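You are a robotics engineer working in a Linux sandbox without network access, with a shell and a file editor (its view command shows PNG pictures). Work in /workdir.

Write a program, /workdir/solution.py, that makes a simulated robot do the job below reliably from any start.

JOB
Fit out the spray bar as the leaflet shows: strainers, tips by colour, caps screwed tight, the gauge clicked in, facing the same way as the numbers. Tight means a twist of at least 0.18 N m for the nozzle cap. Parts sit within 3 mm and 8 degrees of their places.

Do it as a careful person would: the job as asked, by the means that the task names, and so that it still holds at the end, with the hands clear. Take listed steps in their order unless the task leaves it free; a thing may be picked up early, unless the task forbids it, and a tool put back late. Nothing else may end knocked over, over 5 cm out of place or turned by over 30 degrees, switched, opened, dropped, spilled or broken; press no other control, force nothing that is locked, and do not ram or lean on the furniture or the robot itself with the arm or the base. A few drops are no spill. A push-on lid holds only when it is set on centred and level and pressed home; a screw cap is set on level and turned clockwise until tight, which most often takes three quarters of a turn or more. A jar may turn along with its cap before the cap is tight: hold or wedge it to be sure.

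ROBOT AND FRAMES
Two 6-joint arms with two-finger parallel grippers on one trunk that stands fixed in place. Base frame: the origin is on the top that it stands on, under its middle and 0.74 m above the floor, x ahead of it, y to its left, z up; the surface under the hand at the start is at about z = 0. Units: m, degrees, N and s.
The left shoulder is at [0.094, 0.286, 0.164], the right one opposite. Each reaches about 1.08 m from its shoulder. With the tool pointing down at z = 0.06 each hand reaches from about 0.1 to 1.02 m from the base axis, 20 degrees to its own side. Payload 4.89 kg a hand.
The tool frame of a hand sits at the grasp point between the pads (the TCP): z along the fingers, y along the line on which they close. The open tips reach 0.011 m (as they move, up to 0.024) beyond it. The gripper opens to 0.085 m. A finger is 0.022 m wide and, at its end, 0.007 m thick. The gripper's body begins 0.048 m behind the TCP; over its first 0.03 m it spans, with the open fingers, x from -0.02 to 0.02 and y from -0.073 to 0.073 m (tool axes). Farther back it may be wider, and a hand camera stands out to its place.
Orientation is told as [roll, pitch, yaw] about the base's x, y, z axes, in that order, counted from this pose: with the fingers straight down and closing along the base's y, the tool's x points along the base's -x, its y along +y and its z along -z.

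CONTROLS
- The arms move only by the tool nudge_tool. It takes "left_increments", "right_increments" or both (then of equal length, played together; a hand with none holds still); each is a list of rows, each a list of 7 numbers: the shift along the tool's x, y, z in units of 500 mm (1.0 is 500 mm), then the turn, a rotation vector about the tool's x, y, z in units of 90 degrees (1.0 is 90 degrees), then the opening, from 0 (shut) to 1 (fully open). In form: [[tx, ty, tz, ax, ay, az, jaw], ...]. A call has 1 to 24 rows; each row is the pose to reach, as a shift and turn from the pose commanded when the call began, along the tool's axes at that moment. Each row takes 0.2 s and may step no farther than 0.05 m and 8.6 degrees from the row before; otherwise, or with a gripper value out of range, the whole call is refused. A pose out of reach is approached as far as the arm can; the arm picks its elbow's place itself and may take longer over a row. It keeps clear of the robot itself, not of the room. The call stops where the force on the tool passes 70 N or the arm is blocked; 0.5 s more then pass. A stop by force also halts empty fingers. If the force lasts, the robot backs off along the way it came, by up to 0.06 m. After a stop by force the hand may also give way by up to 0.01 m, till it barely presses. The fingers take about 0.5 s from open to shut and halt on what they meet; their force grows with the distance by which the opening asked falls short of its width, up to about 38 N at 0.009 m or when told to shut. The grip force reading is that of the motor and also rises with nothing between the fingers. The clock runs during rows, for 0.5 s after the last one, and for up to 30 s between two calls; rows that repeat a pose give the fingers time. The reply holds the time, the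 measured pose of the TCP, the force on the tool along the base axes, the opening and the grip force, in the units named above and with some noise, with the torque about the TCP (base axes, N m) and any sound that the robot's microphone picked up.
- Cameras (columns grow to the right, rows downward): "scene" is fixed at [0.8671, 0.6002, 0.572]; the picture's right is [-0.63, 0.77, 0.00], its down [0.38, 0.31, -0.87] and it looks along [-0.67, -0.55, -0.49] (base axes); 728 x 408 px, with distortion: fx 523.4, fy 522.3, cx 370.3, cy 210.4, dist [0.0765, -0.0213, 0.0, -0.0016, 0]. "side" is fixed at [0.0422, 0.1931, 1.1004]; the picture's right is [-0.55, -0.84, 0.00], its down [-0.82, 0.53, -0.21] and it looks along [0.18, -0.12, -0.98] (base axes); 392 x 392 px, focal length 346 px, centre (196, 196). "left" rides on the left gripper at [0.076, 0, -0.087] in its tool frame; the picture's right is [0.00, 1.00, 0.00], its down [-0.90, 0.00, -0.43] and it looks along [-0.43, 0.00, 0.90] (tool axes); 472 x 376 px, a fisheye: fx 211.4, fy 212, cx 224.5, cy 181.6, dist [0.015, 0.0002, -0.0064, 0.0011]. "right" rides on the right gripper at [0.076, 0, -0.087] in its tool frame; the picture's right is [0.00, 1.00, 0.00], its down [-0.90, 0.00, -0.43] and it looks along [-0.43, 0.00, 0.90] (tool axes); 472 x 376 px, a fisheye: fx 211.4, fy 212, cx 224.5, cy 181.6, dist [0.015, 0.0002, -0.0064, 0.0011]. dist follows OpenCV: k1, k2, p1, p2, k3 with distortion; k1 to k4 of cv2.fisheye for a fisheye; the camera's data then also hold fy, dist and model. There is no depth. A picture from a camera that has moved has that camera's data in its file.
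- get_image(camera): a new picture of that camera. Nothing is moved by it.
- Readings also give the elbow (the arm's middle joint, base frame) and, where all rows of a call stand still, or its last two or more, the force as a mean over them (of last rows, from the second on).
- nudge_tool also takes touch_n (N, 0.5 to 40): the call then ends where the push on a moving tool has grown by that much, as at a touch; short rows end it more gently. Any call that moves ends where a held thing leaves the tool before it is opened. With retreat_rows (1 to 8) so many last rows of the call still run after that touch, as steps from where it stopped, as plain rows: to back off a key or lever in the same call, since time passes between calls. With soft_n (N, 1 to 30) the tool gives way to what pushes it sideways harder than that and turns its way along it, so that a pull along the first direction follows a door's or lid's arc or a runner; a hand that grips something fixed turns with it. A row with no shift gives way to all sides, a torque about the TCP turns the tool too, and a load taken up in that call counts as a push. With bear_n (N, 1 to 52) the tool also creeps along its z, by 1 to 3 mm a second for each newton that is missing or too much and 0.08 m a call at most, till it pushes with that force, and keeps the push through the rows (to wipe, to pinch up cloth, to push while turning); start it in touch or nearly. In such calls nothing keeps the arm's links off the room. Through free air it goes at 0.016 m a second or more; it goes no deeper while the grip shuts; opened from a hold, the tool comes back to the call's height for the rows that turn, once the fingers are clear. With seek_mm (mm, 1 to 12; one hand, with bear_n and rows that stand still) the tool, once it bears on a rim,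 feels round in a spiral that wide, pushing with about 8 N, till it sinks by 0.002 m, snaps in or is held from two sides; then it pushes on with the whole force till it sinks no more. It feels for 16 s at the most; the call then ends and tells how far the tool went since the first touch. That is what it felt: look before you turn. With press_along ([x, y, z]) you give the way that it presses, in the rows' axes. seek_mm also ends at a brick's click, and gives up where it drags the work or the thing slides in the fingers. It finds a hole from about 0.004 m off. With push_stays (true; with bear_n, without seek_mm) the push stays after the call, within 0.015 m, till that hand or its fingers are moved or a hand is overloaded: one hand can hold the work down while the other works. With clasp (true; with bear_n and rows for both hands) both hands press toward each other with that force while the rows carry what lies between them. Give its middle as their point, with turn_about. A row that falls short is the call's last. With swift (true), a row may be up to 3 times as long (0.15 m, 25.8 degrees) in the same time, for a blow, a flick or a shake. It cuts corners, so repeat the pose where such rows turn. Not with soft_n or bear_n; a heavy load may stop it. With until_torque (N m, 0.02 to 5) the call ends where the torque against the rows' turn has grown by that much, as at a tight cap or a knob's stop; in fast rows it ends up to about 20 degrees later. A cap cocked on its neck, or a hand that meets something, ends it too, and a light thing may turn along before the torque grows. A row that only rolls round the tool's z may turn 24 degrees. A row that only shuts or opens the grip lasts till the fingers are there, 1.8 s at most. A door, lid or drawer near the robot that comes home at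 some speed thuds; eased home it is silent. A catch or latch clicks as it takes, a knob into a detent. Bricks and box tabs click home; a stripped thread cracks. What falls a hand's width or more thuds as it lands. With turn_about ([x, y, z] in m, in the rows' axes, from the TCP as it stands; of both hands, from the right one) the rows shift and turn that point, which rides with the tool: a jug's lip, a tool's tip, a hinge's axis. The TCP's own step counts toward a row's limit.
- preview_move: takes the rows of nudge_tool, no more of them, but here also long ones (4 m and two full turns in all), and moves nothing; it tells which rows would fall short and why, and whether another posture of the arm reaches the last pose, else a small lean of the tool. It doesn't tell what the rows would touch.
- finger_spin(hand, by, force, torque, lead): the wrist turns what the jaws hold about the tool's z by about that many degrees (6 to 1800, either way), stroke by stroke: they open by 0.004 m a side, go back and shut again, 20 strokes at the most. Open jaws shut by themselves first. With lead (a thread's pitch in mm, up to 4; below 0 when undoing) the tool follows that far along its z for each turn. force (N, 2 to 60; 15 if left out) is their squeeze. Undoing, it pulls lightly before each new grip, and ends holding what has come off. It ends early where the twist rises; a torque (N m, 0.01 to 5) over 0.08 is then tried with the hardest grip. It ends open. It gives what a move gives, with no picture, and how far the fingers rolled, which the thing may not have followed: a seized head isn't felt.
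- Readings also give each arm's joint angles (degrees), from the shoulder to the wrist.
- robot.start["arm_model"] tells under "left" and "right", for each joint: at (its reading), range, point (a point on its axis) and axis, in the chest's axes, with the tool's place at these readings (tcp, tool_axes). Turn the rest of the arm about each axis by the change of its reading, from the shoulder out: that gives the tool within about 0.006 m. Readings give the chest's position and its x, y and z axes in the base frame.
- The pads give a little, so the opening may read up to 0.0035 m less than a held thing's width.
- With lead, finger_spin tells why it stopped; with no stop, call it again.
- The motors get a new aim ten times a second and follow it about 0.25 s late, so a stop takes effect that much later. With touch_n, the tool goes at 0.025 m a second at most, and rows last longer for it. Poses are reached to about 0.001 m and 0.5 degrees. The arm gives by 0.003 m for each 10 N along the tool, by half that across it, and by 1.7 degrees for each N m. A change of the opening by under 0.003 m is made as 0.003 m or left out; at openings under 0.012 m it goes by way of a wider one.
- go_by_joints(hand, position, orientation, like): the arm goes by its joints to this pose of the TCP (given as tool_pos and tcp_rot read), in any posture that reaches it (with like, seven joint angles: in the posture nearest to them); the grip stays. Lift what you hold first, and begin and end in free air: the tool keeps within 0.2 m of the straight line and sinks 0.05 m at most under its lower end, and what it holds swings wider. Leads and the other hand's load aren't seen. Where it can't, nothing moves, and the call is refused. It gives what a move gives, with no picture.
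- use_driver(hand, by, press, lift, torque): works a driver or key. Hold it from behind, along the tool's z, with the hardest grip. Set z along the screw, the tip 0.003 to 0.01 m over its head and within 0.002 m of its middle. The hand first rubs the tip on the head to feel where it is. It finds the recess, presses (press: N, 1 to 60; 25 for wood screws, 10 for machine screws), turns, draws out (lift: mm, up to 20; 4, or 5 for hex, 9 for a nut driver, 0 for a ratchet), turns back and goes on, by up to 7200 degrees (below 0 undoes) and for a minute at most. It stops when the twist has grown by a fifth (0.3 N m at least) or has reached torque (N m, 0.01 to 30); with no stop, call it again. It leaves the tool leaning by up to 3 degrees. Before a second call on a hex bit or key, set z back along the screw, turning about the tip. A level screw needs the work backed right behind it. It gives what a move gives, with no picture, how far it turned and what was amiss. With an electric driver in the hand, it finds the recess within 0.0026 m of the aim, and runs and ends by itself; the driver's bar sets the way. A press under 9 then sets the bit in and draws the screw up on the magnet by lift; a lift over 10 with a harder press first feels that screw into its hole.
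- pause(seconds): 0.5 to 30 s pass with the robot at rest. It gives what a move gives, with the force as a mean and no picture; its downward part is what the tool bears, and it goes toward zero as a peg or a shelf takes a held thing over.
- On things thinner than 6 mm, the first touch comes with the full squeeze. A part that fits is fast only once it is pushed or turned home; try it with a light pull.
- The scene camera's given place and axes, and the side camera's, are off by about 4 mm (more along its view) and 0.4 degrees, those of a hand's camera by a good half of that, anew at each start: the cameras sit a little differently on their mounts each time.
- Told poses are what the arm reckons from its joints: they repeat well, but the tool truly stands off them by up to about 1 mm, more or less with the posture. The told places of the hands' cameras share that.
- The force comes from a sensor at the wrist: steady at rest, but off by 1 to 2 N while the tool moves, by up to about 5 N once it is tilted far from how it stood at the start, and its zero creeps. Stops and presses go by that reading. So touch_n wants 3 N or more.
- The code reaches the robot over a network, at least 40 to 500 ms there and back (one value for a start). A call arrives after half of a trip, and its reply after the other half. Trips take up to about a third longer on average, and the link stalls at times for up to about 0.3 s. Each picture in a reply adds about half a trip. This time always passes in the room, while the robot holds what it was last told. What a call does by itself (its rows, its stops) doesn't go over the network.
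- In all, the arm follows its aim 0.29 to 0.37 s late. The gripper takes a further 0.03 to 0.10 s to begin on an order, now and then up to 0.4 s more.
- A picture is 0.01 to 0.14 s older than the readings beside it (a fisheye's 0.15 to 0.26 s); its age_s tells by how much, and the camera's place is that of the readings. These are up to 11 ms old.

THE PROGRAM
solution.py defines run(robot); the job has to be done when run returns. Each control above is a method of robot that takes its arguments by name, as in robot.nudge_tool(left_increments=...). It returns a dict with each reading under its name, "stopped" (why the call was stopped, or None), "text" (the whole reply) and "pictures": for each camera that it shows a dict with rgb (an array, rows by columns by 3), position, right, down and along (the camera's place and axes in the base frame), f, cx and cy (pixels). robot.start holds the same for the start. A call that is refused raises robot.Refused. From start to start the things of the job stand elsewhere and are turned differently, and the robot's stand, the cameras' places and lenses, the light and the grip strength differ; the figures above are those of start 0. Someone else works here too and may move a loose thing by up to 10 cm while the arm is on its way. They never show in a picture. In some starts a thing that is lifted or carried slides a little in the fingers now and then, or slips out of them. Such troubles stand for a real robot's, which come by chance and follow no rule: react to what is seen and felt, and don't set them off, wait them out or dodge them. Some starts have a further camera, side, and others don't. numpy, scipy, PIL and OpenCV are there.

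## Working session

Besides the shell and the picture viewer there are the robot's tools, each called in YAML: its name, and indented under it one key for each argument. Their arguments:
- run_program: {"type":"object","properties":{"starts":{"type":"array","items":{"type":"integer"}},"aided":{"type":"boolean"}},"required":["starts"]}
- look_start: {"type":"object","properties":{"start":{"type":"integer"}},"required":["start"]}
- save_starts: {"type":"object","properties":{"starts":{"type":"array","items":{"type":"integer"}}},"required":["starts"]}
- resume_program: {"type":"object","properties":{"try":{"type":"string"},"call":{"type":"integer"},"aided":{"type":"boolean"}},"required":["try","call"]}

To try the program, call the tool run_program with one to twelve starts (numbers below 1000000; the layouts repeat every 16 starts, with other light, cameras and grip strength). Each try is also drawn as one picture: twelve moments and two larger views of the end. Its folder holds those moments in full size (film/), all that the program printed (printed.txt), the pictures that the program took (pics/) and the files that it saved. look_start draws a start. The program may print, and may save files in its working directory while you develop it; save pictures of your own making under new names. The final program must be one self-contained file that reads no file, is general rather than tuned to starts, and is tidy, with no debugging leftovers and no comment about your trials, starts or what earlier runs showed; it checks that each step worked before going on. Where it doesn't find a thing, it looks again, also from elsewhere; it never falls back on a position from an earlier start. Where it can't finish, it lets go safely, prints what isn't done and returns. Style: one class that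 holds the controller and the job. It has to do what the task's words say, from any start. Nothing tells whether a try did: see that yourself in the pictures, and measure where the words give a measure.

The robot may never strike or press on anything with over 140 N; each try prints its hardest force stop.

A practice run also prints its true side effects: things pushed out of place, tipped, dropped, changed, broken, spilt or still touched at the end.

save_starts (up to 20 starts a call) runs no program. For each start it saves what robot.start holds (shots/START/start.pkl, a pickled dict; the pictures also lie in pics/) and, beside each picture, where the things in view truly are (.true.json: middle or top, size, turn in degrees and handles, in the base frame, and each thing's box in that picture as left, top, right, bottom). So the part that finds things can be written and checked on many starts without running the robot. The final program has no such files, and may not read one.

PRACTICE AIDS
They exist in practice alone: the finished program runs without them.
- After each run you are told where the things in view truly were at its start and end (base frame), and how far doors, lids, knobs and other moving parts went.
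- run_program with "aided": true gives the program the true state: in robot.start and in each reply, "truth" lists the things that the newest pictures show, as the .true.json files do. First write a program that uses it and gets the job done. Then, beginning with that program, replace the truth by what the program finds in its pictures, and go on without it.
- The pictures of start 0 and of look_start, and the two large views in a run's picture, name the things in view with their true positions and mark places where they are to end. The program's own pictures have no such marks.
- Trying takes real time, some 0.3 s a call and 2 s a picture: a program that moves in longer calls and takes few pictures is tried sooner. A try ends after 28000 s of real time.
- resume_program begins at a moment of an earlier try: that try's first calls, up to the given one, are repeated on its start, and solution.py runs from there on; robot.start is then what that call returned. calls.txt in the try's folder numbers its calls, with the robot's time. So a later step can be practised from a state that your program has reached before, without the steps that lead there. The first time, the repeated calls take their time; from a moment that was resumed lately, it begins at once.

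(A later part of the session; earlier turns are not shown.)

```bash
cd /workdir; cat src/f_job.py | head -420
```

```text
# ---------------------------------------------------------------- the controller and the job

class SprayBarFitter:
    """Drives the robot and keeps track of the table. A step that fails raises RuntimeError and is tried anew."""

    def __init__(self, robot):
        self.robot, self.readings = robot, robot.start
        chest = np.array(robot.start["chest position"])
        self.arms = {hand: read_arm(robot.start["arm_model"][hand], chest) for hand in HANDS}
        self.jaws = dict.fromkeys(HANDS, FULL_OPENING)
        self.held = dict.fromkeys(HANDS)
        self.engaged = dict.fromkeys(HANDS, False)  # whether the fingers may stand round something
        self.eyes = dict.fromkeys(HANDS, CAMERA_EYE)
        self.lenses = {}
        self.floor = LEAFLET[:, 2].max() + 0.015  # how low the hands may travel
        self.fixtures, self.seats, self.loose, self.overview = [], [], [], []
        self.phantoms = []                        # parts that were listed, but not there on a closer look
        self.course, self.shunned = DOWN, []      # the tool's axes as last asked for, and those that led to setbacks
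        self.regrips = 0                          # how often the present part has been set down on purpose
        self.holds = {kind.name: list_holds(kind) for kind in KINDS}
        self.steps = [Record(kind=kind, neck=neck, name=f"{kind.name} {neck + 1}", attempts=0)
                      for kinds in ([STRAINER] * 4, [TIPS[colour] for colour in TIP_COLOURS], [CAP] * 4)
                      for neck, kind in enumerate(kinds)] + [Record(kind=GAUGE, neck=4, name="gauge", attempts=0)]

    # ------------------------------------------------------------ moving

    def tool(self, hand):
        turned = Rotation.from_euler("xyz", self.readings[hand + "_tcp_rot"], degrees=True).as_matrix()
        return Record(place=np.array(self.readings[hand + "_tool_pos"]), axes=turned @ DOWN)

    def joints(self, hand):
        return np.delete(self.readings[hand + "_joint angles"], 2)[None]

    def opening(self, hand):
        return self.readings[hand + "_opening"]

    def call(self, hand, control, /, **arguments):
        """Use a control that moves a hand; tells why it stopped early, if it did."""
        self.readings = getattr(self.robot, control)(**arguments)
        hold = self.held[hand]
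        if hold and self.opening(hand) < hold.width - 0.0045:
            self.held[hand] = None
            raise RuntimeError(f"the {hold.kind.name} slipped out of the fingers")
        return self.readings["stopped"]

    def nudge(self, hand, shifts, turns, **options):
        """One call, with its rows as shifts and rotation vectors along the tool's axes."""
        jaws = np.full((len(shifts), 1), self.jaws[hand] / FULL_OPENING)
        rows = np.hstack([np.divide(shifts, 0.5), np.divide(turns, 90), jaws])
        return self.call(hand, "nudge_tool", **{hand + "_increments": rows.tolist()}, **options)

    def follow(self, hand, places, axes, touch=None):
        """Take the tool through these poses; tells whether it was stopped by a touch of that force."""
        options = {"touch_n": touch} if touch else {}
        while len(places):
            tool = self.tool(hand)
            turns = rotation_vector(tool.axes.T @ axes[:24])
            count = np.cumprod(norm(turns) < 120).sum()
            if self.nudge(hand, (places[:count] - tool.place) @ tool.axes, turns[:count], **options):
                if touch and "blocked" not in self.readings["stopped"]:
                    return True
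                raise RuntimeError(self.readings["stopped"])
            places, axes = places[count:], axes[count:]
        return False

    def slide(self, hand, place, axes=None, step=0.02, touch=None):
        """Go straight to a nearby pose, and come to rest there."""
        tool = self.tool(hand)
        turned = np.zeros(3) if axes is None else rotation_vector(axes @ tool.axes.T)
        count = int(max(norm(place - tool.place) / step, norm(turned) / 5)) + 1
        shares = np.minimum(np.arange(1, count + (1 if touch else 3)) / count, 1)[:, None]
        places = tool.place + shares * (place - tool.place)
        return self.follow(hand, places, turn_by(shares * turned) @ tool.axes, touch)

    def grip(self, hand, opening):
        self.jaws[hand] = min(opening, FULL_OPENING)
        self.nudge(hand, STILL, STILL)

    def waypoints(self, hand, ends):
        """Postures that a way may lead by: over and round its two ends, and round its middle."""
        arm, near = self.arms[hand], []
        for place, axes in zip(*forward(arm, ends)[:2]):
            ways = unit(UP + np.array([-axes[:, 2], UP, X, -X, Y, -Y]))
            places = place + np.vstack([0.04 * ways[:2], 0.1 * ways, 0.2 * ways])
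            near.append(inverse(arm, places, [axes] * len(places)))
        middle = ends.mean(0)
        folded = np.hstack([middle[:1], self.parked(hand)[0, 1:5], middle[5:]])
        aside = [centre + size * np.eye(6) for centre in (*ends, middle, folded) for size in (-30, -10, 10, 30)]
        return np.vstack([*near, folded, *aside])

    def route(self, hand, ends):
        """The corners of the shortest way between two postures that keeps all margins; near the ends it
        may be as tight as they are."""
        tightness = np.minimum(self.room(hand, ends), 0)

        def clear(joints):
            least = tightness * ramp(norm((joints[:, None] - ends) * JOINT_WEIGHTS), 25, 10)
            return self.room(hand, joints) > least.min(1) - 0.002

        @cache
        def passable(a, b):
            path = pace(self.arms[hand], stops[[a, b]])
            if not clear(np.linspace(path[:-1], path[1:], 3).reshape(-1, 6)).all():
                lengths[a, b] = lengths[b, a] = np.inf
            return np.isfinite(lengths[a, b])

        stops = self.waypoints(hand, ends)
        stops = np.vstack([ends, stops[clear(stops)]])
        lengths = norm((stops - stops[:, None]) * JOINT_WEIGHTS) + 2
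        while (onward := dijkstra(lengths, indices=1, return_predecessors=True)[1])[0] >= 0:
            way = [0]
            while way[-1] != 1:
                way.append(onward[way[-1]])
            if all(passable(*leg) for leg in sorted(map(sorted, zip(way, way[1:])))):
                return stops[way]
        raise RuntimeError(f"the {hand} hand finds no clear way")

    def travel(self, hand, place, axes):
        """Go to a pose by a way that is clear of the robot and of the things on the table."""
        arm, tool = self.arms[hand], self.tool(hand)
        ends, self.course = inverse(arm, [tool.place, place], [tool.axes, axes]), axes
        if np.isnan(ends).any() or joint_room(arm, ends[1]) < -4.5:
            raise RuntimeError("a pose is out of reach")
        path = pace(arm, self.route(hand, ends))
        self.follow(hand, *forward(arm, np.vstack([path[1:], path[-1:], path[-1:]]))[:2])
        tool = self.tool(hand)
        if norm(tool.place - place) > 0.008 or norm(rotation_vector(tool.axes.T @ axes)) > 3:
            raise RuntimeError(f"the {hand} hand fell short of its aim")

    def parked(self, hand):
        return inverse(self.arms[hand], (0.42, np.sign(self.arms[hand].base[1]) * 0.5, 0.35), DOWN)

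    def park(self, hand):
        if np.abs(self.joints(hand) - self.parked(hand)).max() > 2:
            places, axes, _ = forward(self.arms[hand], self.parked(hand))
            self.travel(hand, places[0], axes[0])

    # ------------------------------------------------------------ what is in the way

    def obstacles(self, but=None):
        """Spheres that cover the loose parts, the necks and what is mounted on them."""
        loose = [carried(part.kind.spheres, part.place, part.axes) for part in self.loose if part is not but]
        return np.vstack([POST[:1], *loose, *[seat.spheres for seat in self.seats if seat is not but]])

    def thing_gaps(self, spheres, but=None):
        fixed = [depth_outside(fixture, spheres[..., :3]) - spheres[..., 3] for fixture in self.fixtures]
        return np.min([gaps(spheres, self.obstacles(but)), *fixed], 0)

    def shape(self, hand):
        """Spheres that cover a hand with what it holds, or with its fingers as they will be set, in the tool frame."""
        hold, spheres = self.held[hand], hand_spheres(self.opening(hand))
        if hold:
            return np.vstack([spheres, carried(hold.kind.spheres, hold.place, hold.axes)])
        if abs(self.jaws[hand] - self.opening(hand)) > 0.002:
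            return np.unique(np.vstack([spheres, hand_spheres(self.jaws[hand])]), axis=0)
        return spheres

    def arm_body(self, hand, joints):
        return np.concatenate(arm_spheres(self.arms[hand], joints, hand_spheres(self.opening(hand))), 1)[0]

    def robot_room(self, hand, joints, shape, other_body):
        """What is left of the margins that the robot keeps to itself, and the spheres that move."""
        tool, forearm, column = arm_spheres(self.arms[hand], joints, shape)
        moving = np.concatenate([tool, forearm], 1)
        room = np.min([gaps(tool, column).min(1) - 0.025, gaps(moving, POST).min(1) - 0.025,
                       gaps(moving, other_body).min(1) - 0.03, joint_room(self.arms[hand], joints) * MM], 0)
        return room, moving

    def table_room(self, spheres):
        """What is left of the margins to the table and to the things on it."""
        return np.minimum(self.thing_gaps(spheres) - 0.012, spheres[..., 2] - spheres[..., 3] - self.floor).min(-1)

    def room(self, hand, joints):
        """What is left of all the margins for travelling, in each of these postures."""
        other_body = self.arm_body(OTHER[hand], self.joints(OTHER[hand]))
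        room, moving = self.robot_room(hand, joints, self.shape(hand), other_body)
        return np.nan_to_num(np.minimum(room, self.table_room(moving)), nan=-1)

    # ------------------------------------------------------------ planning

    def hand_costs(self, pose, places, axes, shapes, but, clutter):
        """How awkward the hand stands in these poses round a part; infinite where it would hit something."""
        spheres = carried(shapes, places, axes)
        table, things = (spheres[..., 2] - spheres[..., 3]).min(1), self.thing_gaps(spheres, but).min(1)
        sights = beads(pose.place, places + axes @ (CAMERA_EYE - UP * APPROACH), 9, 0.015)[:, 2:]
        costs = (angle(axes[..., 2], -UP) / 40) ** 2 + 2 * axes[:, 2, 1] ** 2 + ramp(table, 0.004, 0.001)
        costs += 4 * ramp(things, 0.01, 0) ** 2 + 6 * ramp(things, 0.003, 0) ** 2 + 15 * ramp(things, 0, -MM)
        costs += 2 * ramp(self.thing_gaps(sights, but).min(1), 0, -0.015)
        if clutter:
            costs += 12 * ramp(clutter_gaps(clutter, spheres).min(1), 0.005, -0.003) ** 2
        for shunned in self.shunned:
            costs += 2 * ramp(np.einsum("nij,ij->n", axes, shunned), 2, 3)
        return np.where((table > 0.001) & (things > -0.0015), costs, np.inf)

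    def arm_costs(self, hand, places, axes, shapes):
        """How awkward the arm stands in, over and behind these poses; infinite where it can't."""
        idle, rooms, limits = self.arm_body(OTHER[hand], self.parked(OTHER[hand])), [], []
        for way in (0 * UP, UP, -axes[..., 2]):
            joints = inverse(self.arms[hand], places + way * APPROACH, axes)
            room, moving = self.robot_room(hand, joints, shapes, idle)
            rooms += [room, self.table_room(moving[:, shapes.shape[1]:])]
            limits.append(joint_room(self.arms[hand], joints))
        room = np.min(rooms, 0)
        return np.where(room > 0, 3 * ramp(room, 0.02, 0) ** 2 + ramp(np.min(limits, 0), 25, 0), np.inf)

    def rate(self, hand, pose, holds, but=None, clutter=(), like=None):
        """For each hold, the cheapest pose of the tool that has the part in this pose; like is a turn to keep near."""
        spins = pose.axes @ turn(UP, np.arange(0, 360, 15 if pose.kind.round else 360))
        axes = spins @ np.array([hold.axes.T for hold in holds])[:, None]
        places = pose.place - np.einsum("hsij,hj->hsi", axes, [hold.place for hold in holds])
        reached = joint_room(self.arms[hand], inverse(self.arms[hand], places, axes)).reshape(len(holds), -1) > 0
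        owners, spun = np.nonzero(reached & (angle(axes[..., 2], -UP) < STEEPEST) & (np.abs(axes[..., 2, 1]) < 0.75))
        places, axes = places[owners, spun], axes[owners, spun]
        shapes = np.array([working_shape(hold.width) for hold in holds])[owners]
        costs = self.hand_costs(pose, places, axes, shapes, but, clutter)
        if like is not None:
            costs += 1.5 * ramp(np.einsum("nij,ij->n", axes, like), 3, 2.5)
        least, best, waiting = np.full(len(holds), np.inf), {}, np.argsort(costs)
        while len(waiting := waiting[costs[waiting] < least[owners[waiting]]]):
            batch, waiting = waiting[:100], waiting[100:]
            for k, cost in zip(batch, costs[batch] + self.arm_costs(hand, places[batch], axes[batch], shapes[batch])):
                if cost < least[owners[k]]:
                    least[owners[k]] = cost
                    best[owners[k]] = Record(place=places[k], axes=axes[k], cost=cost, hold=holds[owners[k]])
        return list(best.values())

    def seated(self, kind, seat):
        """The pose that a part is to have on its seat."""
        return Record(kind=kind, place=seat.place + UP * kind.seat, axes=seat.axes, seat=seat)

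    def free_spots(self):
        """Points of the table with much room round them, where both picking and setting down are easy."""
        grid = level_grid((0.1, -0.42), (0.5, 0.42), 0.005, 0.013)
        free = np.fmax.reduce(bare_views(self.overview, grid)) > 0.5
        free &= gaps(np.dstack([grid, np.zeros(free.shape)]), self.obstacles()) > 0
        room = distance_transform_edt(np.pad(free, 1))[1:-1, 1:-1] * 0.005
        room *= np.min([norm(grid[..., :2] - arm.base[:2]) for arm in self.arms.values()], 0) > 0.26
        spots = []
        while room.max() > 0.03 and len(spots) < 4:
            spots.append(grid.reshape(-1, 3)[room.argmax()])
            room *= norm(grid - spots[-1]) > 0.1
        return [spot * [1, 1, 0] for spot in spots]

    def stages(self, kind, hold=None):
        """Poses in which a part may be set down, each with a cost; the dearest have it just as it is held."""
        stances = [(turn(Y, tilt) @ turn(UP, roll), 0, cost) for (tilt, roll), cost in kind.stages.items()]
        if hold:
            stances.append((DOWN @ hold.axes, fingertip(0) - hold.place[2] + 0.003, 12))
        for (stance, least, cost), (rank, spot) in product(stances, enumerate(self.free_spots())):
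            for heading in (90, 270, 180, 0)[:1 if kind.round and stance[2, 2] == 1 else 4]:
                yield Record(kind=kind, place=spot + UP * max(stand_height(kind, stance), least),
                             axes=turn(UP, heading) @ stance, seat=None, tries=0, cost=5 + cost + 0.3 * rank)

    def plan(self, part, seat, clutter, last=None):
        """How to take a part and where to put it: on its seat or, where that is much easier, down for a new grip."""
        @cache
        def picks(hand, mounting):
            holds = [hold for hold in self.holds[part.kind.name] if hold.mounts or not mounting]
            return self.rate(hand, part, holds, part, clutter, last.pick.axes if last and last.hand == hand else None)

        hands, best = sorted(HANDS, key=lambda name: norm(self.arms[name].base - part.place)), Record(cost=np.inf)
        for goal, hand in product([self.seated(part.kind, seat), *self.stages(part.kind)], hands):
            base = (0 if goal.seat else goal.cost + 4 * self.regrips) + (2 if last and last.hand != hand else 0)
            if base + 3 > best.cost:
                continue
            hopeful = {id(pick.hold): pick for pick in picks(hand, bool(goal.seat))
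                       if base + pick.cost + pick.hold.cost + 0.5 < best.cost}
            holds = [pick.hold for pick in hopeful.values()]
            for put in self.rate(hand, goal, holds, goal.seat or part) if holds else ():
                pick = hopeful[id(put.hold)]
                cost = base + pick.cost + put.cost + put.hold.cost
                if cost < best.cost:
                    best = Record(hand=hand, pick=pick, put=put, goal=goal, cost=cost)
        if np.isinf(best.cost):
            raise RuntimeError(f"no grip reaches the {part.kind.name}")
        return best

    # ------------------------------------------------------------ seeing

    def photograph(self, hand):
        """A picture of a hand's camera, with how the robot stood."""
        picture = self.robot.get_image(camera=hand)["pictures"][hand]
        if hand not in self.lenses:
            self.lenses[hand] = make_lens(picture)
        arm = arm_spheres(self.arms[hand], self.joints(hand), hand_spheres(self.opening(hand)))[1:]
        other_arm = self.arm_body(OTHER[hand], self.joints(OTHER[hand]))
        return Record(side=hand, rgb=picture["rgb"], tool=self.tool(hand), opening=self.opening(hand),
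                      hold=self.held[hand], body=np.vstack([POST + [0, 0, 0, 0.02], arm[0][0], arm[1][0], other_arm]))

    def develop(self, photo):
        """Add a picture's lines of sight, its colour layers, and what is known to hide things in it."""
        lens, tool = self.lenses[photo.side], photo.tool
        shot = Record(**vars(photo), lens=lens, eye=placed(self.eyes[photo.side], tool), axes=tool.axes @ CAMERA_AXES)
        shot.sight = (lens.sight @ shot.axes.T).astype(np.float32)
        fingers = [solid_distance(shot, solid(placed(piece, tool))) for piece in gripper_pieces(photo.opening)]
        shot.hand = shot.fingers = lens.outside | np.isfinite(fingers).any(0)
        if photo.hold:
            load = Record(kind=photo.hold.kind, place=placed(photo.hold.place, tool), axes=tool.axes @ photo.hold.axes)
            shot.hand = shot.fingers | silhouette(shot, load, 0.003)
        spheres = np.vstack([photo.body, *[seat.spheres + [0, 0, 0, 0.003] for seat in self.seats]])
        fixed = [solid_distance(shot, fixture) for fixture in self.fixtures]
        shot.depth = np.min([sphere_distance(shot, spheres), *fixed], 0)
        ground = shot.eye[:2] - shot.sight[..., :2] * (shot.eye[2] / np.minimum(shot.sight[..., 2:], -MM))
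        table = ((ground > TABLE_LOW) & (ground < TABLE_HIGH)).all(-1) & ~shot.hand & np.isinf(shot.depth)
        table_colour = np.median(photo.rgb[table if table.any() else ~shot.hand], 0).astype(np.float32)
        shot.layers = split_layers(photo.rgb, table_colour)
        return shot

    def inspect(self, hand, pose, target, spread=52):
        """Two pictures of a target, about spread degrees apart, with the tool turned as in this pose and near it."""
        offsets = np.array(list(product((-15, 15), range(-120, 121, 20), (-50, -80), (10, 35, 70)))) * MM
        places = placed(offsets[:, :3], pose) + offsets[:, 3:] * UP
        eyes = places + pose.axes @ self.eyes[hand]
        hidden = self.thing_gaps(beads(target, eyes, 9, 0.005)[:, 2:]).min(1) < 0
        fingers = carried(self.shape(hand), places, pose.axes)
        covered = ramp(gaps(beads(target, eyes, 16, 0.0)[:, :10], fingers).min(1), 0.012, 0)
        costs = norm(eyes - target) / 0.04 + (offsets[:, 1] / 0.06) ** 2 + (offsets[:, 0] > 0)
        costs += 3 * hidden + 4 * covered + 4 * ramp(angle(eyes - target, UP), 48, 75)
        costs[self.room(hand, inverse(self.arms[hand], places, [pose.axes] * len(places))) < 0] = np.inf
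        pairs = costs + costs[:, None] + np.maximum(spread - angle(eyes - target, eyes[:, None] - target), 0) / 2
        if np.isinf(pairs.min()):
            raise RuntimeError(f"the {hand} hand has no room to look")
        pair, shots = places[list(np.unravel_index(pairs.argmin(), pairs.shape))], []
        for place in pair[norm(pair - self.tool(hand).place).argsort()]:
            self.travel(hand, place, pose.axes)
            shots.append(self.develop(self.photograph(hand)))
        return shots

    def sweep(self, viewpoints):
        """Pictures of the whole table."""
        photos = []
        for hand in HANDS[::-1]:
            self.park(OTHER[hand])
            self.jaws[hand] = FULL_OPENING
            for x, y, pitch in viewpoints:
                self.travel(hand, np.array([x, y * np.sign(self.arms[hand].base[1]), 0.34]), turn(Y, pitch) @ DOWN)
                photos.append(self.photograph(hand))
        return photos

    def find_fixtures(self):
        """Calibrate the cameras on the pads, and find the leaflet and the bar."""
        for hand in HANDS:
            place = self.tool(hand).place
            self.slide(hand, place + UP * max(0.35 - place[2], 0))
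        photos = []
        for viewpoints in VIEWPOINTS:
            photos += self.sweep(viewpoints)
            for hand in HANDS:
                own = [self.develop(photo) for photo in photos if photo.side == hand]
                self.eyes[hand] = self.eyes[hand] + camera_offset(own)
            shots = [self.develop(photo) for photo in photos]
            leaflet, bar = find_leaflet(shots), find_bar(shots)
            if leaflet.match > 0.25 and bar.match > 0.2:
                break
        else:
            raise RuntimeError("the spray bar or its leaflet isn't found")
        self.fixtures = [solid(placed(LEAFLET, leaflet), 0.003)]
        self.fixtures += [solid(placed(piece, bar), 0.001) for piece in (BAR_BODY, *BAR_FEET, *BAR_INLET)]
        for along in (*NECK_PLACES, 0):
            place = placed(np.array([0, along, NECK_TOP]), bar)
            self.seats.append(Record(place=place, axes=bar.axes @ turn(UP, 180), done=[], doubtful=False,
                                     spheres=np.array([[*(place - UP * 0.008), 0.0135]])))
        self.floor = 0.035
        self.take_stock(photos)

    def take_stock(self, photos):
        """List the loose parts that are still needed."""
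        self.overview, self.loose = [self.develop(photo) for photo in photos], []
        for kind in KINDS[::-1]:
            count = self.needed(kind)
            spots = find_spots(self.overview, kind.paints[0], kind.radius, 0.016, count + 3) if count else []
            found = [locate(self.overview, kind, spot, kind.rests[:1 if kind.round else 2])
                     for spot in spots if not self.claimed(spot, self.loose)]
            for part in found:
                part.match -= 0.2 * self.claimed(placed(kind.middle, part), self.phantoms)
                part.tries = 0
            self.loose += sorted(found, key=lambda part: -part.match)[:count]

    def needed(self, kind):
        return sum(step.kind is kind for step in self.steps)

    @staticmethod
    def claimed(spot, parts):
        """How many of these parts lie at a spot."""
        return sum(norm((placed(part.kind.middle, part) - spot)[:2]) < 0.015 for part in parts)

    def find_again(self, shots, part):
        """Set a part's pose right from close pictures; it may have been moved. Tells how far it was off."""
        kind, middle = part.kind, placed(part.kind.middle, part)
        others = [other for other in self.loose if other is not part and other.kind is kind]
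        spots = find_spots(shots, kind.paints[0], kind.radius, max(middle[2], 0.012), 5, middle - 0.13, middle + 0.13)
        for spot in sorted([middle, *spots], key=lambda spot: (spot is middle, norm(spot - middle))):
            seen = locate(shots, kind, spot, kind.rests)
            if 0.55 < seen.match < 0.88:
                seen = max(seen, locate(shots, kind, placed(kind.middle, seen), kind.rests), key=lambda fit: fit.match)
            if seen.match > SURE and not self.claimed(placed(kind.middle, seen), others):
                off = norm(seen.place - part.place)
                upturned = kind is CAP and angle(seen.axes[:, 2], part.axes[:, 2]) > 120  # both its ends look alike
                part.place, part.axes = seen.place, seen.axes @ turn(X, 180 * upturned)
                if kind is GAUGE:
                    face_dial(shots, part)
                return off
        self.loose = [other for other in self.loose if other is not part]
        self.phantoms.append(part)
        raise RuntimeError(f"the {kind.name} isn't where it was seen")

    def find_seat(self, shots, seat):
        """The middle of the top of a neck or of the socket, going by what is uppermost on it."""
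        if seat.done:
            top = seat.done[-1].kind
            seen = find_upright(shots, top.mounted, seat.place + UP * top.seat, 0.0007)
            place, clear = seen.place - UP * top.seat, seen.match > SURE
        elif seat is self.seats[4]:
            seen = find_upright(shots, SOCKET, seat.place, 0.0007)
            place, clear = seen.place, seen.match > SURE
        else:
            place, match = find_rim(shots, seat.place)
            clear = match > 0.1
```

```bash
cd /workdir; sed -n 420,740p src/f_job.py
```

```text
            clear = match > 0.1
        if not clear or norm(place - seat.place) > 0.008:
            raise RuntimeError("the place on the bar doesn't look as it should")
        place = np.append(place[:2], NECK_TOP)
        seat.place = seat.place + (place - seat.place) * (0.4 if seat.done else 1)  # mounted parts have some play
        return place

    # ------------------------------------------------------------ handling

    def fetch(self, part, seat):
        """Look closely at a part and lift it; returns the plan that it was taken for."""
        try:
            plan = self.plan(part, seat, find_clutter(self.overview, part, 0.006))
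        except RuntimeError:  # its pose is still rough, so look from above
            plan = self.plan(Record(kind=part.kind, place=part.place + UP * 0.06, axes=part.axes), seat, ())
        for _ in range(4):
            last = plan
            self.park(OTHER[plan.hand])
            self.jaws[plan.hand] = plan.pick.hold.width + 2 * PLAY
            shots = self.inspect(plan.hand, plan.pick, part.place)
            off = self.find_again(shots, part)
            try:
                plan = self.plan(part, seat, find_clutter(shots, part, 0.002), last)
            except RuntimeError:
                self.drag_out(part)
                raise
            if off < 0.025 and plan.hand == last.hand and norm(rotation_vector(plan.pick.axes.T @ last.pick.axes)) < 35:
                break
        else:
            raise RuntimeError(f"the {part.kind.name} isn't seen clearly")
        self.close_on(plan.hand, plan.pick)
        self.loose = [other for other in self.loose if other is not part]
        self.held[plan.hand] = plan.pick.hold
        self.lift(plan.hand)
        return plan

    def drag_out(self, part):
        """Draw a part that no grip reaches into the open, with the shut fingertips pressed lightly on its top."""
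        points = placed(part.kind.points, part)
        crown = Record(kind=CAP, place=points[points[:, 2] > points[:, 2].max() - MM].mean(0), axes=np.eye(3))
        options = [(hand, pose) for hand in HANDS for pose in self.rate(hand, crown, PRESSES, part)]
        if options:
            hand, pose = min(options, key=lambda option: option[1].cost)
            ways = np.maximum(np.arange(-3, 19), 0)[:, None, None] * CIRCLE * 0.0017
            swept = [self.thing_gaps(carried(spheres, thing.place + ways, thing.axes), part).min(2)
                     for spheres, thing in ((part.kind.spheres, part), (hand_spheres(0), pose))]
            way = ways[:, np.minimum(swept, 0.015).sum((0, 1)).argmax()]
            self.park(OTHER[hand])
            self.jaws[hand] = 0
            self.lower(hand, pose, 0)
            axes = self.tool(hand).axes
            self.nudge(hand, way @ axes, np.zeros(way.shape), bear_n=4, press_along=(-axes[2]).tolist())
            part.place, part.tries = part.place + way[-1], 0

    def close_on(self, hand, pick):
        """Bring the fingers round a part and shut them."""
        self.jaws[hand] = pick.hold.width + 2 * PLAY
        self.travel(hand, pick.place - pick.axes[:, 2] * APPROACH, pick.axes)
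        self.engaged[hand] = True
        self.slide(hand, pick.place, pick.axes, step=0.003, touch=6)
        if norm(self.tool(hand).place - pick.place) > 0.0025:
            raise RuntimeError(f"the fingers met something on their way to the {pick.hold.kind.name}")
        self.grip(hand, 0)
        if not -0.0035 < self.opening(hand) - pick.hold.width < 0.0025:
            raise RuntimeError(f"the fingers missed the {pick.hold.kind.name}")

    def lift(self, hand):
        """Raise the held part: straight up or, close beside the bar, back along the tool."""
        tool = self.tool(hand)
        ways = np.array([UP, 0.1 * UP - tool.axes[:, 2]]) * APPROACH
        swept = carried(self.shape(hand), tool.place + np.linspace(0.2 * ways, ways, 6), tool.axes)
        room = np.minimum(self.thing_gaps(swept).min((0, 2)), 0.003)
        self.engaged[hand] = False
        self.slide(hand, tool.place + ways[room.argmax()], step=0.012)

    def let_go(self, hand):
        """Open the fingers and draw them out of the way."""
        self.held[hand], self.engaged[hand] = None, False
        if not self.jaws[hand]:
            self.grip(hand, self.opening(hand) + 2 * PLAY)
        tool = self.tool(hand)
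        self.slide(hand, tool.place - tool.axes[:, 2] * APPROACH, step=0.012)

    def aim(self, hand, goal, like):
        """The pose of the tool that has the held part at its goal."""
        for put in self.rate(hand, goal, [self.held[hand]], goal.seat, like=like):
            return put
        raise RuntimeError(f"the {goal.kind.name} can't be put in place as it is held")

    def lower(self, hand, put, rise):
        """Lower the held part till it touches, slowly over the last rise; returns how far above its goal it is."""
        self.travel(hand, put.place + UP * (rise + 0.03), put.axes)
        self.engaged[hand] = True
        self.slide(hand, put.place + UP * (rise + 0.01), put.axes)
        self.slide(hand, put.place - UP * 0.002, put.axes, step=0.0012, touch=5)
        return self.tool(hand).place[2] - put.place[2]

    def set_aside(self, hand, planned=(), like=None):
        """Set the held part down on a free spot of the table."""
        hold = self.held[hand]
        for goals in (planned, self.stages(hold.kind, hold)):
            options = [(goal, put) for goal in goals for put in self.rate(hand, goal, [hold], like=like)]
            if options:
                goal, put = min(options, key=lambda option: option[0].cost + option[1].cost)
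                self.lower(hand, put, 0)
                self.loose.insert(0, goal)
                return self.let_go(hand)
        raise RuntimeError(f"there is nowhere to set the {hold.kind.name} down")

    def insert(self, hand, goal, like):
        """Look at the held part and its seat, bring it home there, and let go."""
        kind, seat = goal.kind, goal.seat
        put, rise, slack = self.aim(hand, goal, like), kind.entry - kind.seat, kind.home - kind.seat
        shots = self.inspect(hand, Record(place=put.place + UP * rise, axes=put.axes), goal.place, 24)
        self.held[hand], seat.doubtful = find_held(shots, self.held[hand]), True
        if self.held[hand].match < 0.55 and kind is not GAUGE:
            raise RuntimeError(f"the {kind.name} has shifted in the fingers")
        sighted = self.find_seat(shots, seat)
        goal.place = (seat.place if kind is CAP else sighted) + UP * kind.seat
        put = self.aim(hand, goal, put.axes)
        short = self.lower(hand, put, rise)
        if kind is GAUGE:
            home = self.find_mouth(hand, put) and self.click_in(hand, put)
        else:
            home = short < slack or self.feel_in(hand, put, slack)
        if not home:
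            raise RuntimeError(f"the {kind.name} doesn't go in")
        self.let_go(hand)

    def bear_down(self, hand, rows, force, **options):
        still = np.zeros((rows, 3))
        self.nudge(hand, still, still, bear_n=force, press_along=(-self.tool(hand).axes[2]).tolist(), **options)

    def feel_in(self, hand, put, slack):
        """Feel round for the hole under the held part; tells whether the part sank in."""
        self.bear_down(hand, 2, 8, seek_mm=3)
        short, hold = self.tool(hand).place[2] - put.place[2], self.held[hand]
        if hold.kind is CAP and abs(short - 0.011) < 0.004:  # it rests on the tip's flange, so it is upside down
            hold.axes = hold.axes @ turn(X, 180)
        return short < slack

    def find_mouth(self, hand, put):
        """Touch down at points round the aim till the gauge's spigot dips into the socket; tells whether it did."""
        aim, place = put.place, self.tool(hand).place
        rim = aim[2] + 0.015
        for shift in (*CIRCLE[::4] * 0.002, *CIRCLE[::2] * 0.004):
            if place[2] < rim - 0.002:
                break
            rim, put.place = max(rim, place[2]), aim + shift
            over = np.append(put.place[:2], rim + 0.004)
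            self.follow(hand, np.array([(*place[:2], over[2]), over, over]), np.array([put.axes] * 3))
            self.slide(hand, put.place, put.axes, step=0.0008, touch=5)
            place = self.tool(hand).place
        return place[2] < rim - 0.002

    def click_in(self, hand, put):
        """Push the held gauge home, unless the fingers slide down it or stray; tells whether it was heard to click."""
        for force in (30, 40):
            self.bear_down(hand, 12, force, soft_n=3)
            clicked, off = "snap" in self.readings["text"], self.tool(hand).place - put.place
            if clicked or off[2] < 0.002 or norm(off[:2]) > 0.005:
                break
        return clicked

    def reach_over(self, goal):
        """A hand, the nearer one if it can, and its pose for gripping a part on its seat.
        A cap is taken from straight above, and so is the gauge, by its faces."""
        holds = [hold for hold in self.holds[goal.kind.name] if hold.mounts and hold.width < 0.035
                 and (hold.lean == 0 or goal.kind not in (CAP, GAUGE))]
        least = min(hold.cost for hold in holds)
        holds = [hold for hold in holds if hold.cost == least]
        for hand in sorted(HANDS, key=lambda name: norm(self.tool(name).place - goal.place)):
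            picks = self.rate(hand, goal, holds, goal.seat, like=self.tool(hand).axes)
            if picks:
                self.park(OTHER[hand])
                return hand, min(picks, key=lambda pick: pick.cost)
        raise RuntimeError(f"the place of the {goal.kind.name} is out of reach")

    def press_home(self, goal):
        """Feel whether the gauge was left standing in its socket, which squares it up, and if so press on its top."""
        seat = goal.seat
        seat.spheres = np.vstack([seat.spheres[:1], carried(GAUGE.spheres, goal.place + UP * 0.005, goal.axes)])
        hand, pick = self.reach_over(goal)
        self.jaws[hand] = 0.06
        self.travel(hand, pick.place + UP * APPROACH, pick.axes)
        self.engaged[hand] = True
        self.slide(hand, pick.place + UP * 0.007, step=0.003, touch=6)
        self.grip(hand, 0)
        standing = self.opening(hand) > pick.hold.width / 2
        self.let_go(hand)
        if not standing:
            seat.spheres, seat.doubtful = seat.spheres[:1], False
            return False
        top = goal.place + UP * (CASE[:, 2].max() + fingertip(0))
        self.grip(hand, 0)
        self.slide(hand, top, step=0.0012, touch=5)
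        self.bear_down(hand, 12, 42)
        home = "snap" in self.readings["text"] or abs(self.tool(hand).place[2] - top[2]) < 0.002
        self.slide(hand, top + UP * APPROACH)
        if not home:
            raise RuntimeError("the gauge doesn't click in")
        return True

    def is_seated(self, goal):
        """Look whether a part sits upright on its seat."""
        hand, pick = self.reach_over(goal)
        self.jaws[hand] = pick.hold.width + 2 * PLAY
        shots = self.inspect(hand, pick, goal.place)
        seen = find_upright(shots, goal.kind.mounted, goal.place, 0.0007 if goal.kind is CAP else 0.003)
        return seen.match > (0.88 if goal.kind is STRAINER else SURE) and norm(seen.place - goal.place) < 0.0045

    def spin(self, hand, by, torque):
        """Screw or unscrew; tells how far the fingers rolled, and whether the twist rose to that torque."""
        lead = THREAD_PITCH * np.sign(by)
        stop = self.call(hand, "finger_spin", hand=hand, by=by, force=20, torque=torque, lead=lead)
        self.jaws[hand] = self.opening(hand)
        return abs(self.readings["fingers rolled"]), "torque asked" in (stop or "")

    def tighten(self, goal):
        """Screw down a cap that is set on its neck. One that binds early is cocked, and is taken off again."""
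        hand, pick = self.reach_over(goal)
        self.close_on(hand, pick)
        turned = 0
        for _ in range(3):
            rolled, tight = self.spin(hand, 720, CAP_TORQUE)
            turned += rolled
            if tight:
                break
        if tight and turned > 540:
            return self.let_go(hand)
        self.spin(hand, -1440, 3 * CAP_TORQUE)
        self.grip(hand, 0)
        self.held[hand] = pick.hold
        raise RuntimeError("the cap doesn't screw down")

    def back_off(self):
        """After a setback: set down what is held, and draw the hands up."""
        for hand in HANDS:
            if self.engaged[hand] and self.held[hand]:
                self.engaged[hand] = self.slide(hand, self.tool(hand).place + UP * APPROACH, step=0.002, touch=8)
            if self.engaged[hand]:
                self.let_go(hand)
            elif self.held[hand]:
                self.set_aside(hand)

    # ------------------------------------------------------------ the job

    def choose(self, kind, thorough):
        """The part to take next. The table is surveyed anew if one is missing or none has served."""
        def listed():
            return sorted((part for part in self.loose if part.kind is kind), key=lambda part: part.tries // 2)

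        if len(listed()) < self.needed(kind) or listed()[0].tries > 3:
            self.phantoms += [part for part in listed() if part.tries > 3]
            self.take_stock(self.sweep(sum(VIEWPOINTS[:1 + thorough], ())))
        for part in listed():
            part.tries += 1
            return part
        raise RuntimeError(f"no {kind.name} is found")

    def attempt(self, step):
        """Take a part one move on, and strike its step off the list once it is fitted."""
        kind, seat = step.kind, self.seats[step.neck]
        goal = self.seated(kind, seat)
        if not (seat.doubtful and (self.press_home if kind is GAUGE else self.is_seated)(goal)):
            if seat.doubtful and seat.done and not self.is_seated(self.seated(seat.done[-1].kind, seat)):
                self.steps.insert(0, seat.done.pop())
                raise RuntimeError(f"{self.steps[0].name} has come off")
            plan = self.fetch(self.choose(kind, step.attempts > 3), seat)
            if not plan.goal.seat:
                self.regrips += 1
                return self.set_aside(plan.hand, [plan.goal], plan.put.axes)
            goal = plan.goal
            self.insert(plan.hand, goal, plan.put.axes)
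            if kind is not GAUGE and not self.is_seated(goal):
                raise RuntimeError(f"the {kind.name} isn't seated")
        if kind is CAP:
            self.tighten(goal)
        seat.spheres = np.vstack([seat.spheres, carried(kind.spheres, goal.place, goal.axes)])
        seat.done.append(self.steps.pop(0))
        seat.doubtful, self.shunned, self.regrips = False, [], 0

    def work(self):
        """Go through the steps in their order."""
        while self.steps:
            step = self.steps[0]
            step.attempts += 1
            if step.attempts > 14:
                raise RuntimeError(f"{step.name} could not be fitted")
            try:
                if self.shunned:
                    self.back_off()
                self.attempt(step)
            except (RuntimeError, self.robot.Refused) as setback:
                self.report(f"Trying again: {setback}.")
                self.shunned.append(self.course)

    def report(self, news):
        print(news)

    def withdraw(self):
        """Leave nothing in the hands, and take them clear of the work."""
        for action in (self.back_off, self.back_off, *[partial(self.park, hand) for hand in HANDS]):
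            with suppress(RuntimeError, self.robot.Refused):
                action()

    def run(self):
        try:
            self.find_fixtures()
            self.work()
        except (RuntimeError, self.robot.Refused) as failure:
            self.report(f"Stopped: {failure}. Not done: {', '.join(step.name for step in self.steps)}.")
        finally:
            self.withdraw()


def run(robot):
    SprayBarFitter(robot).run()
```

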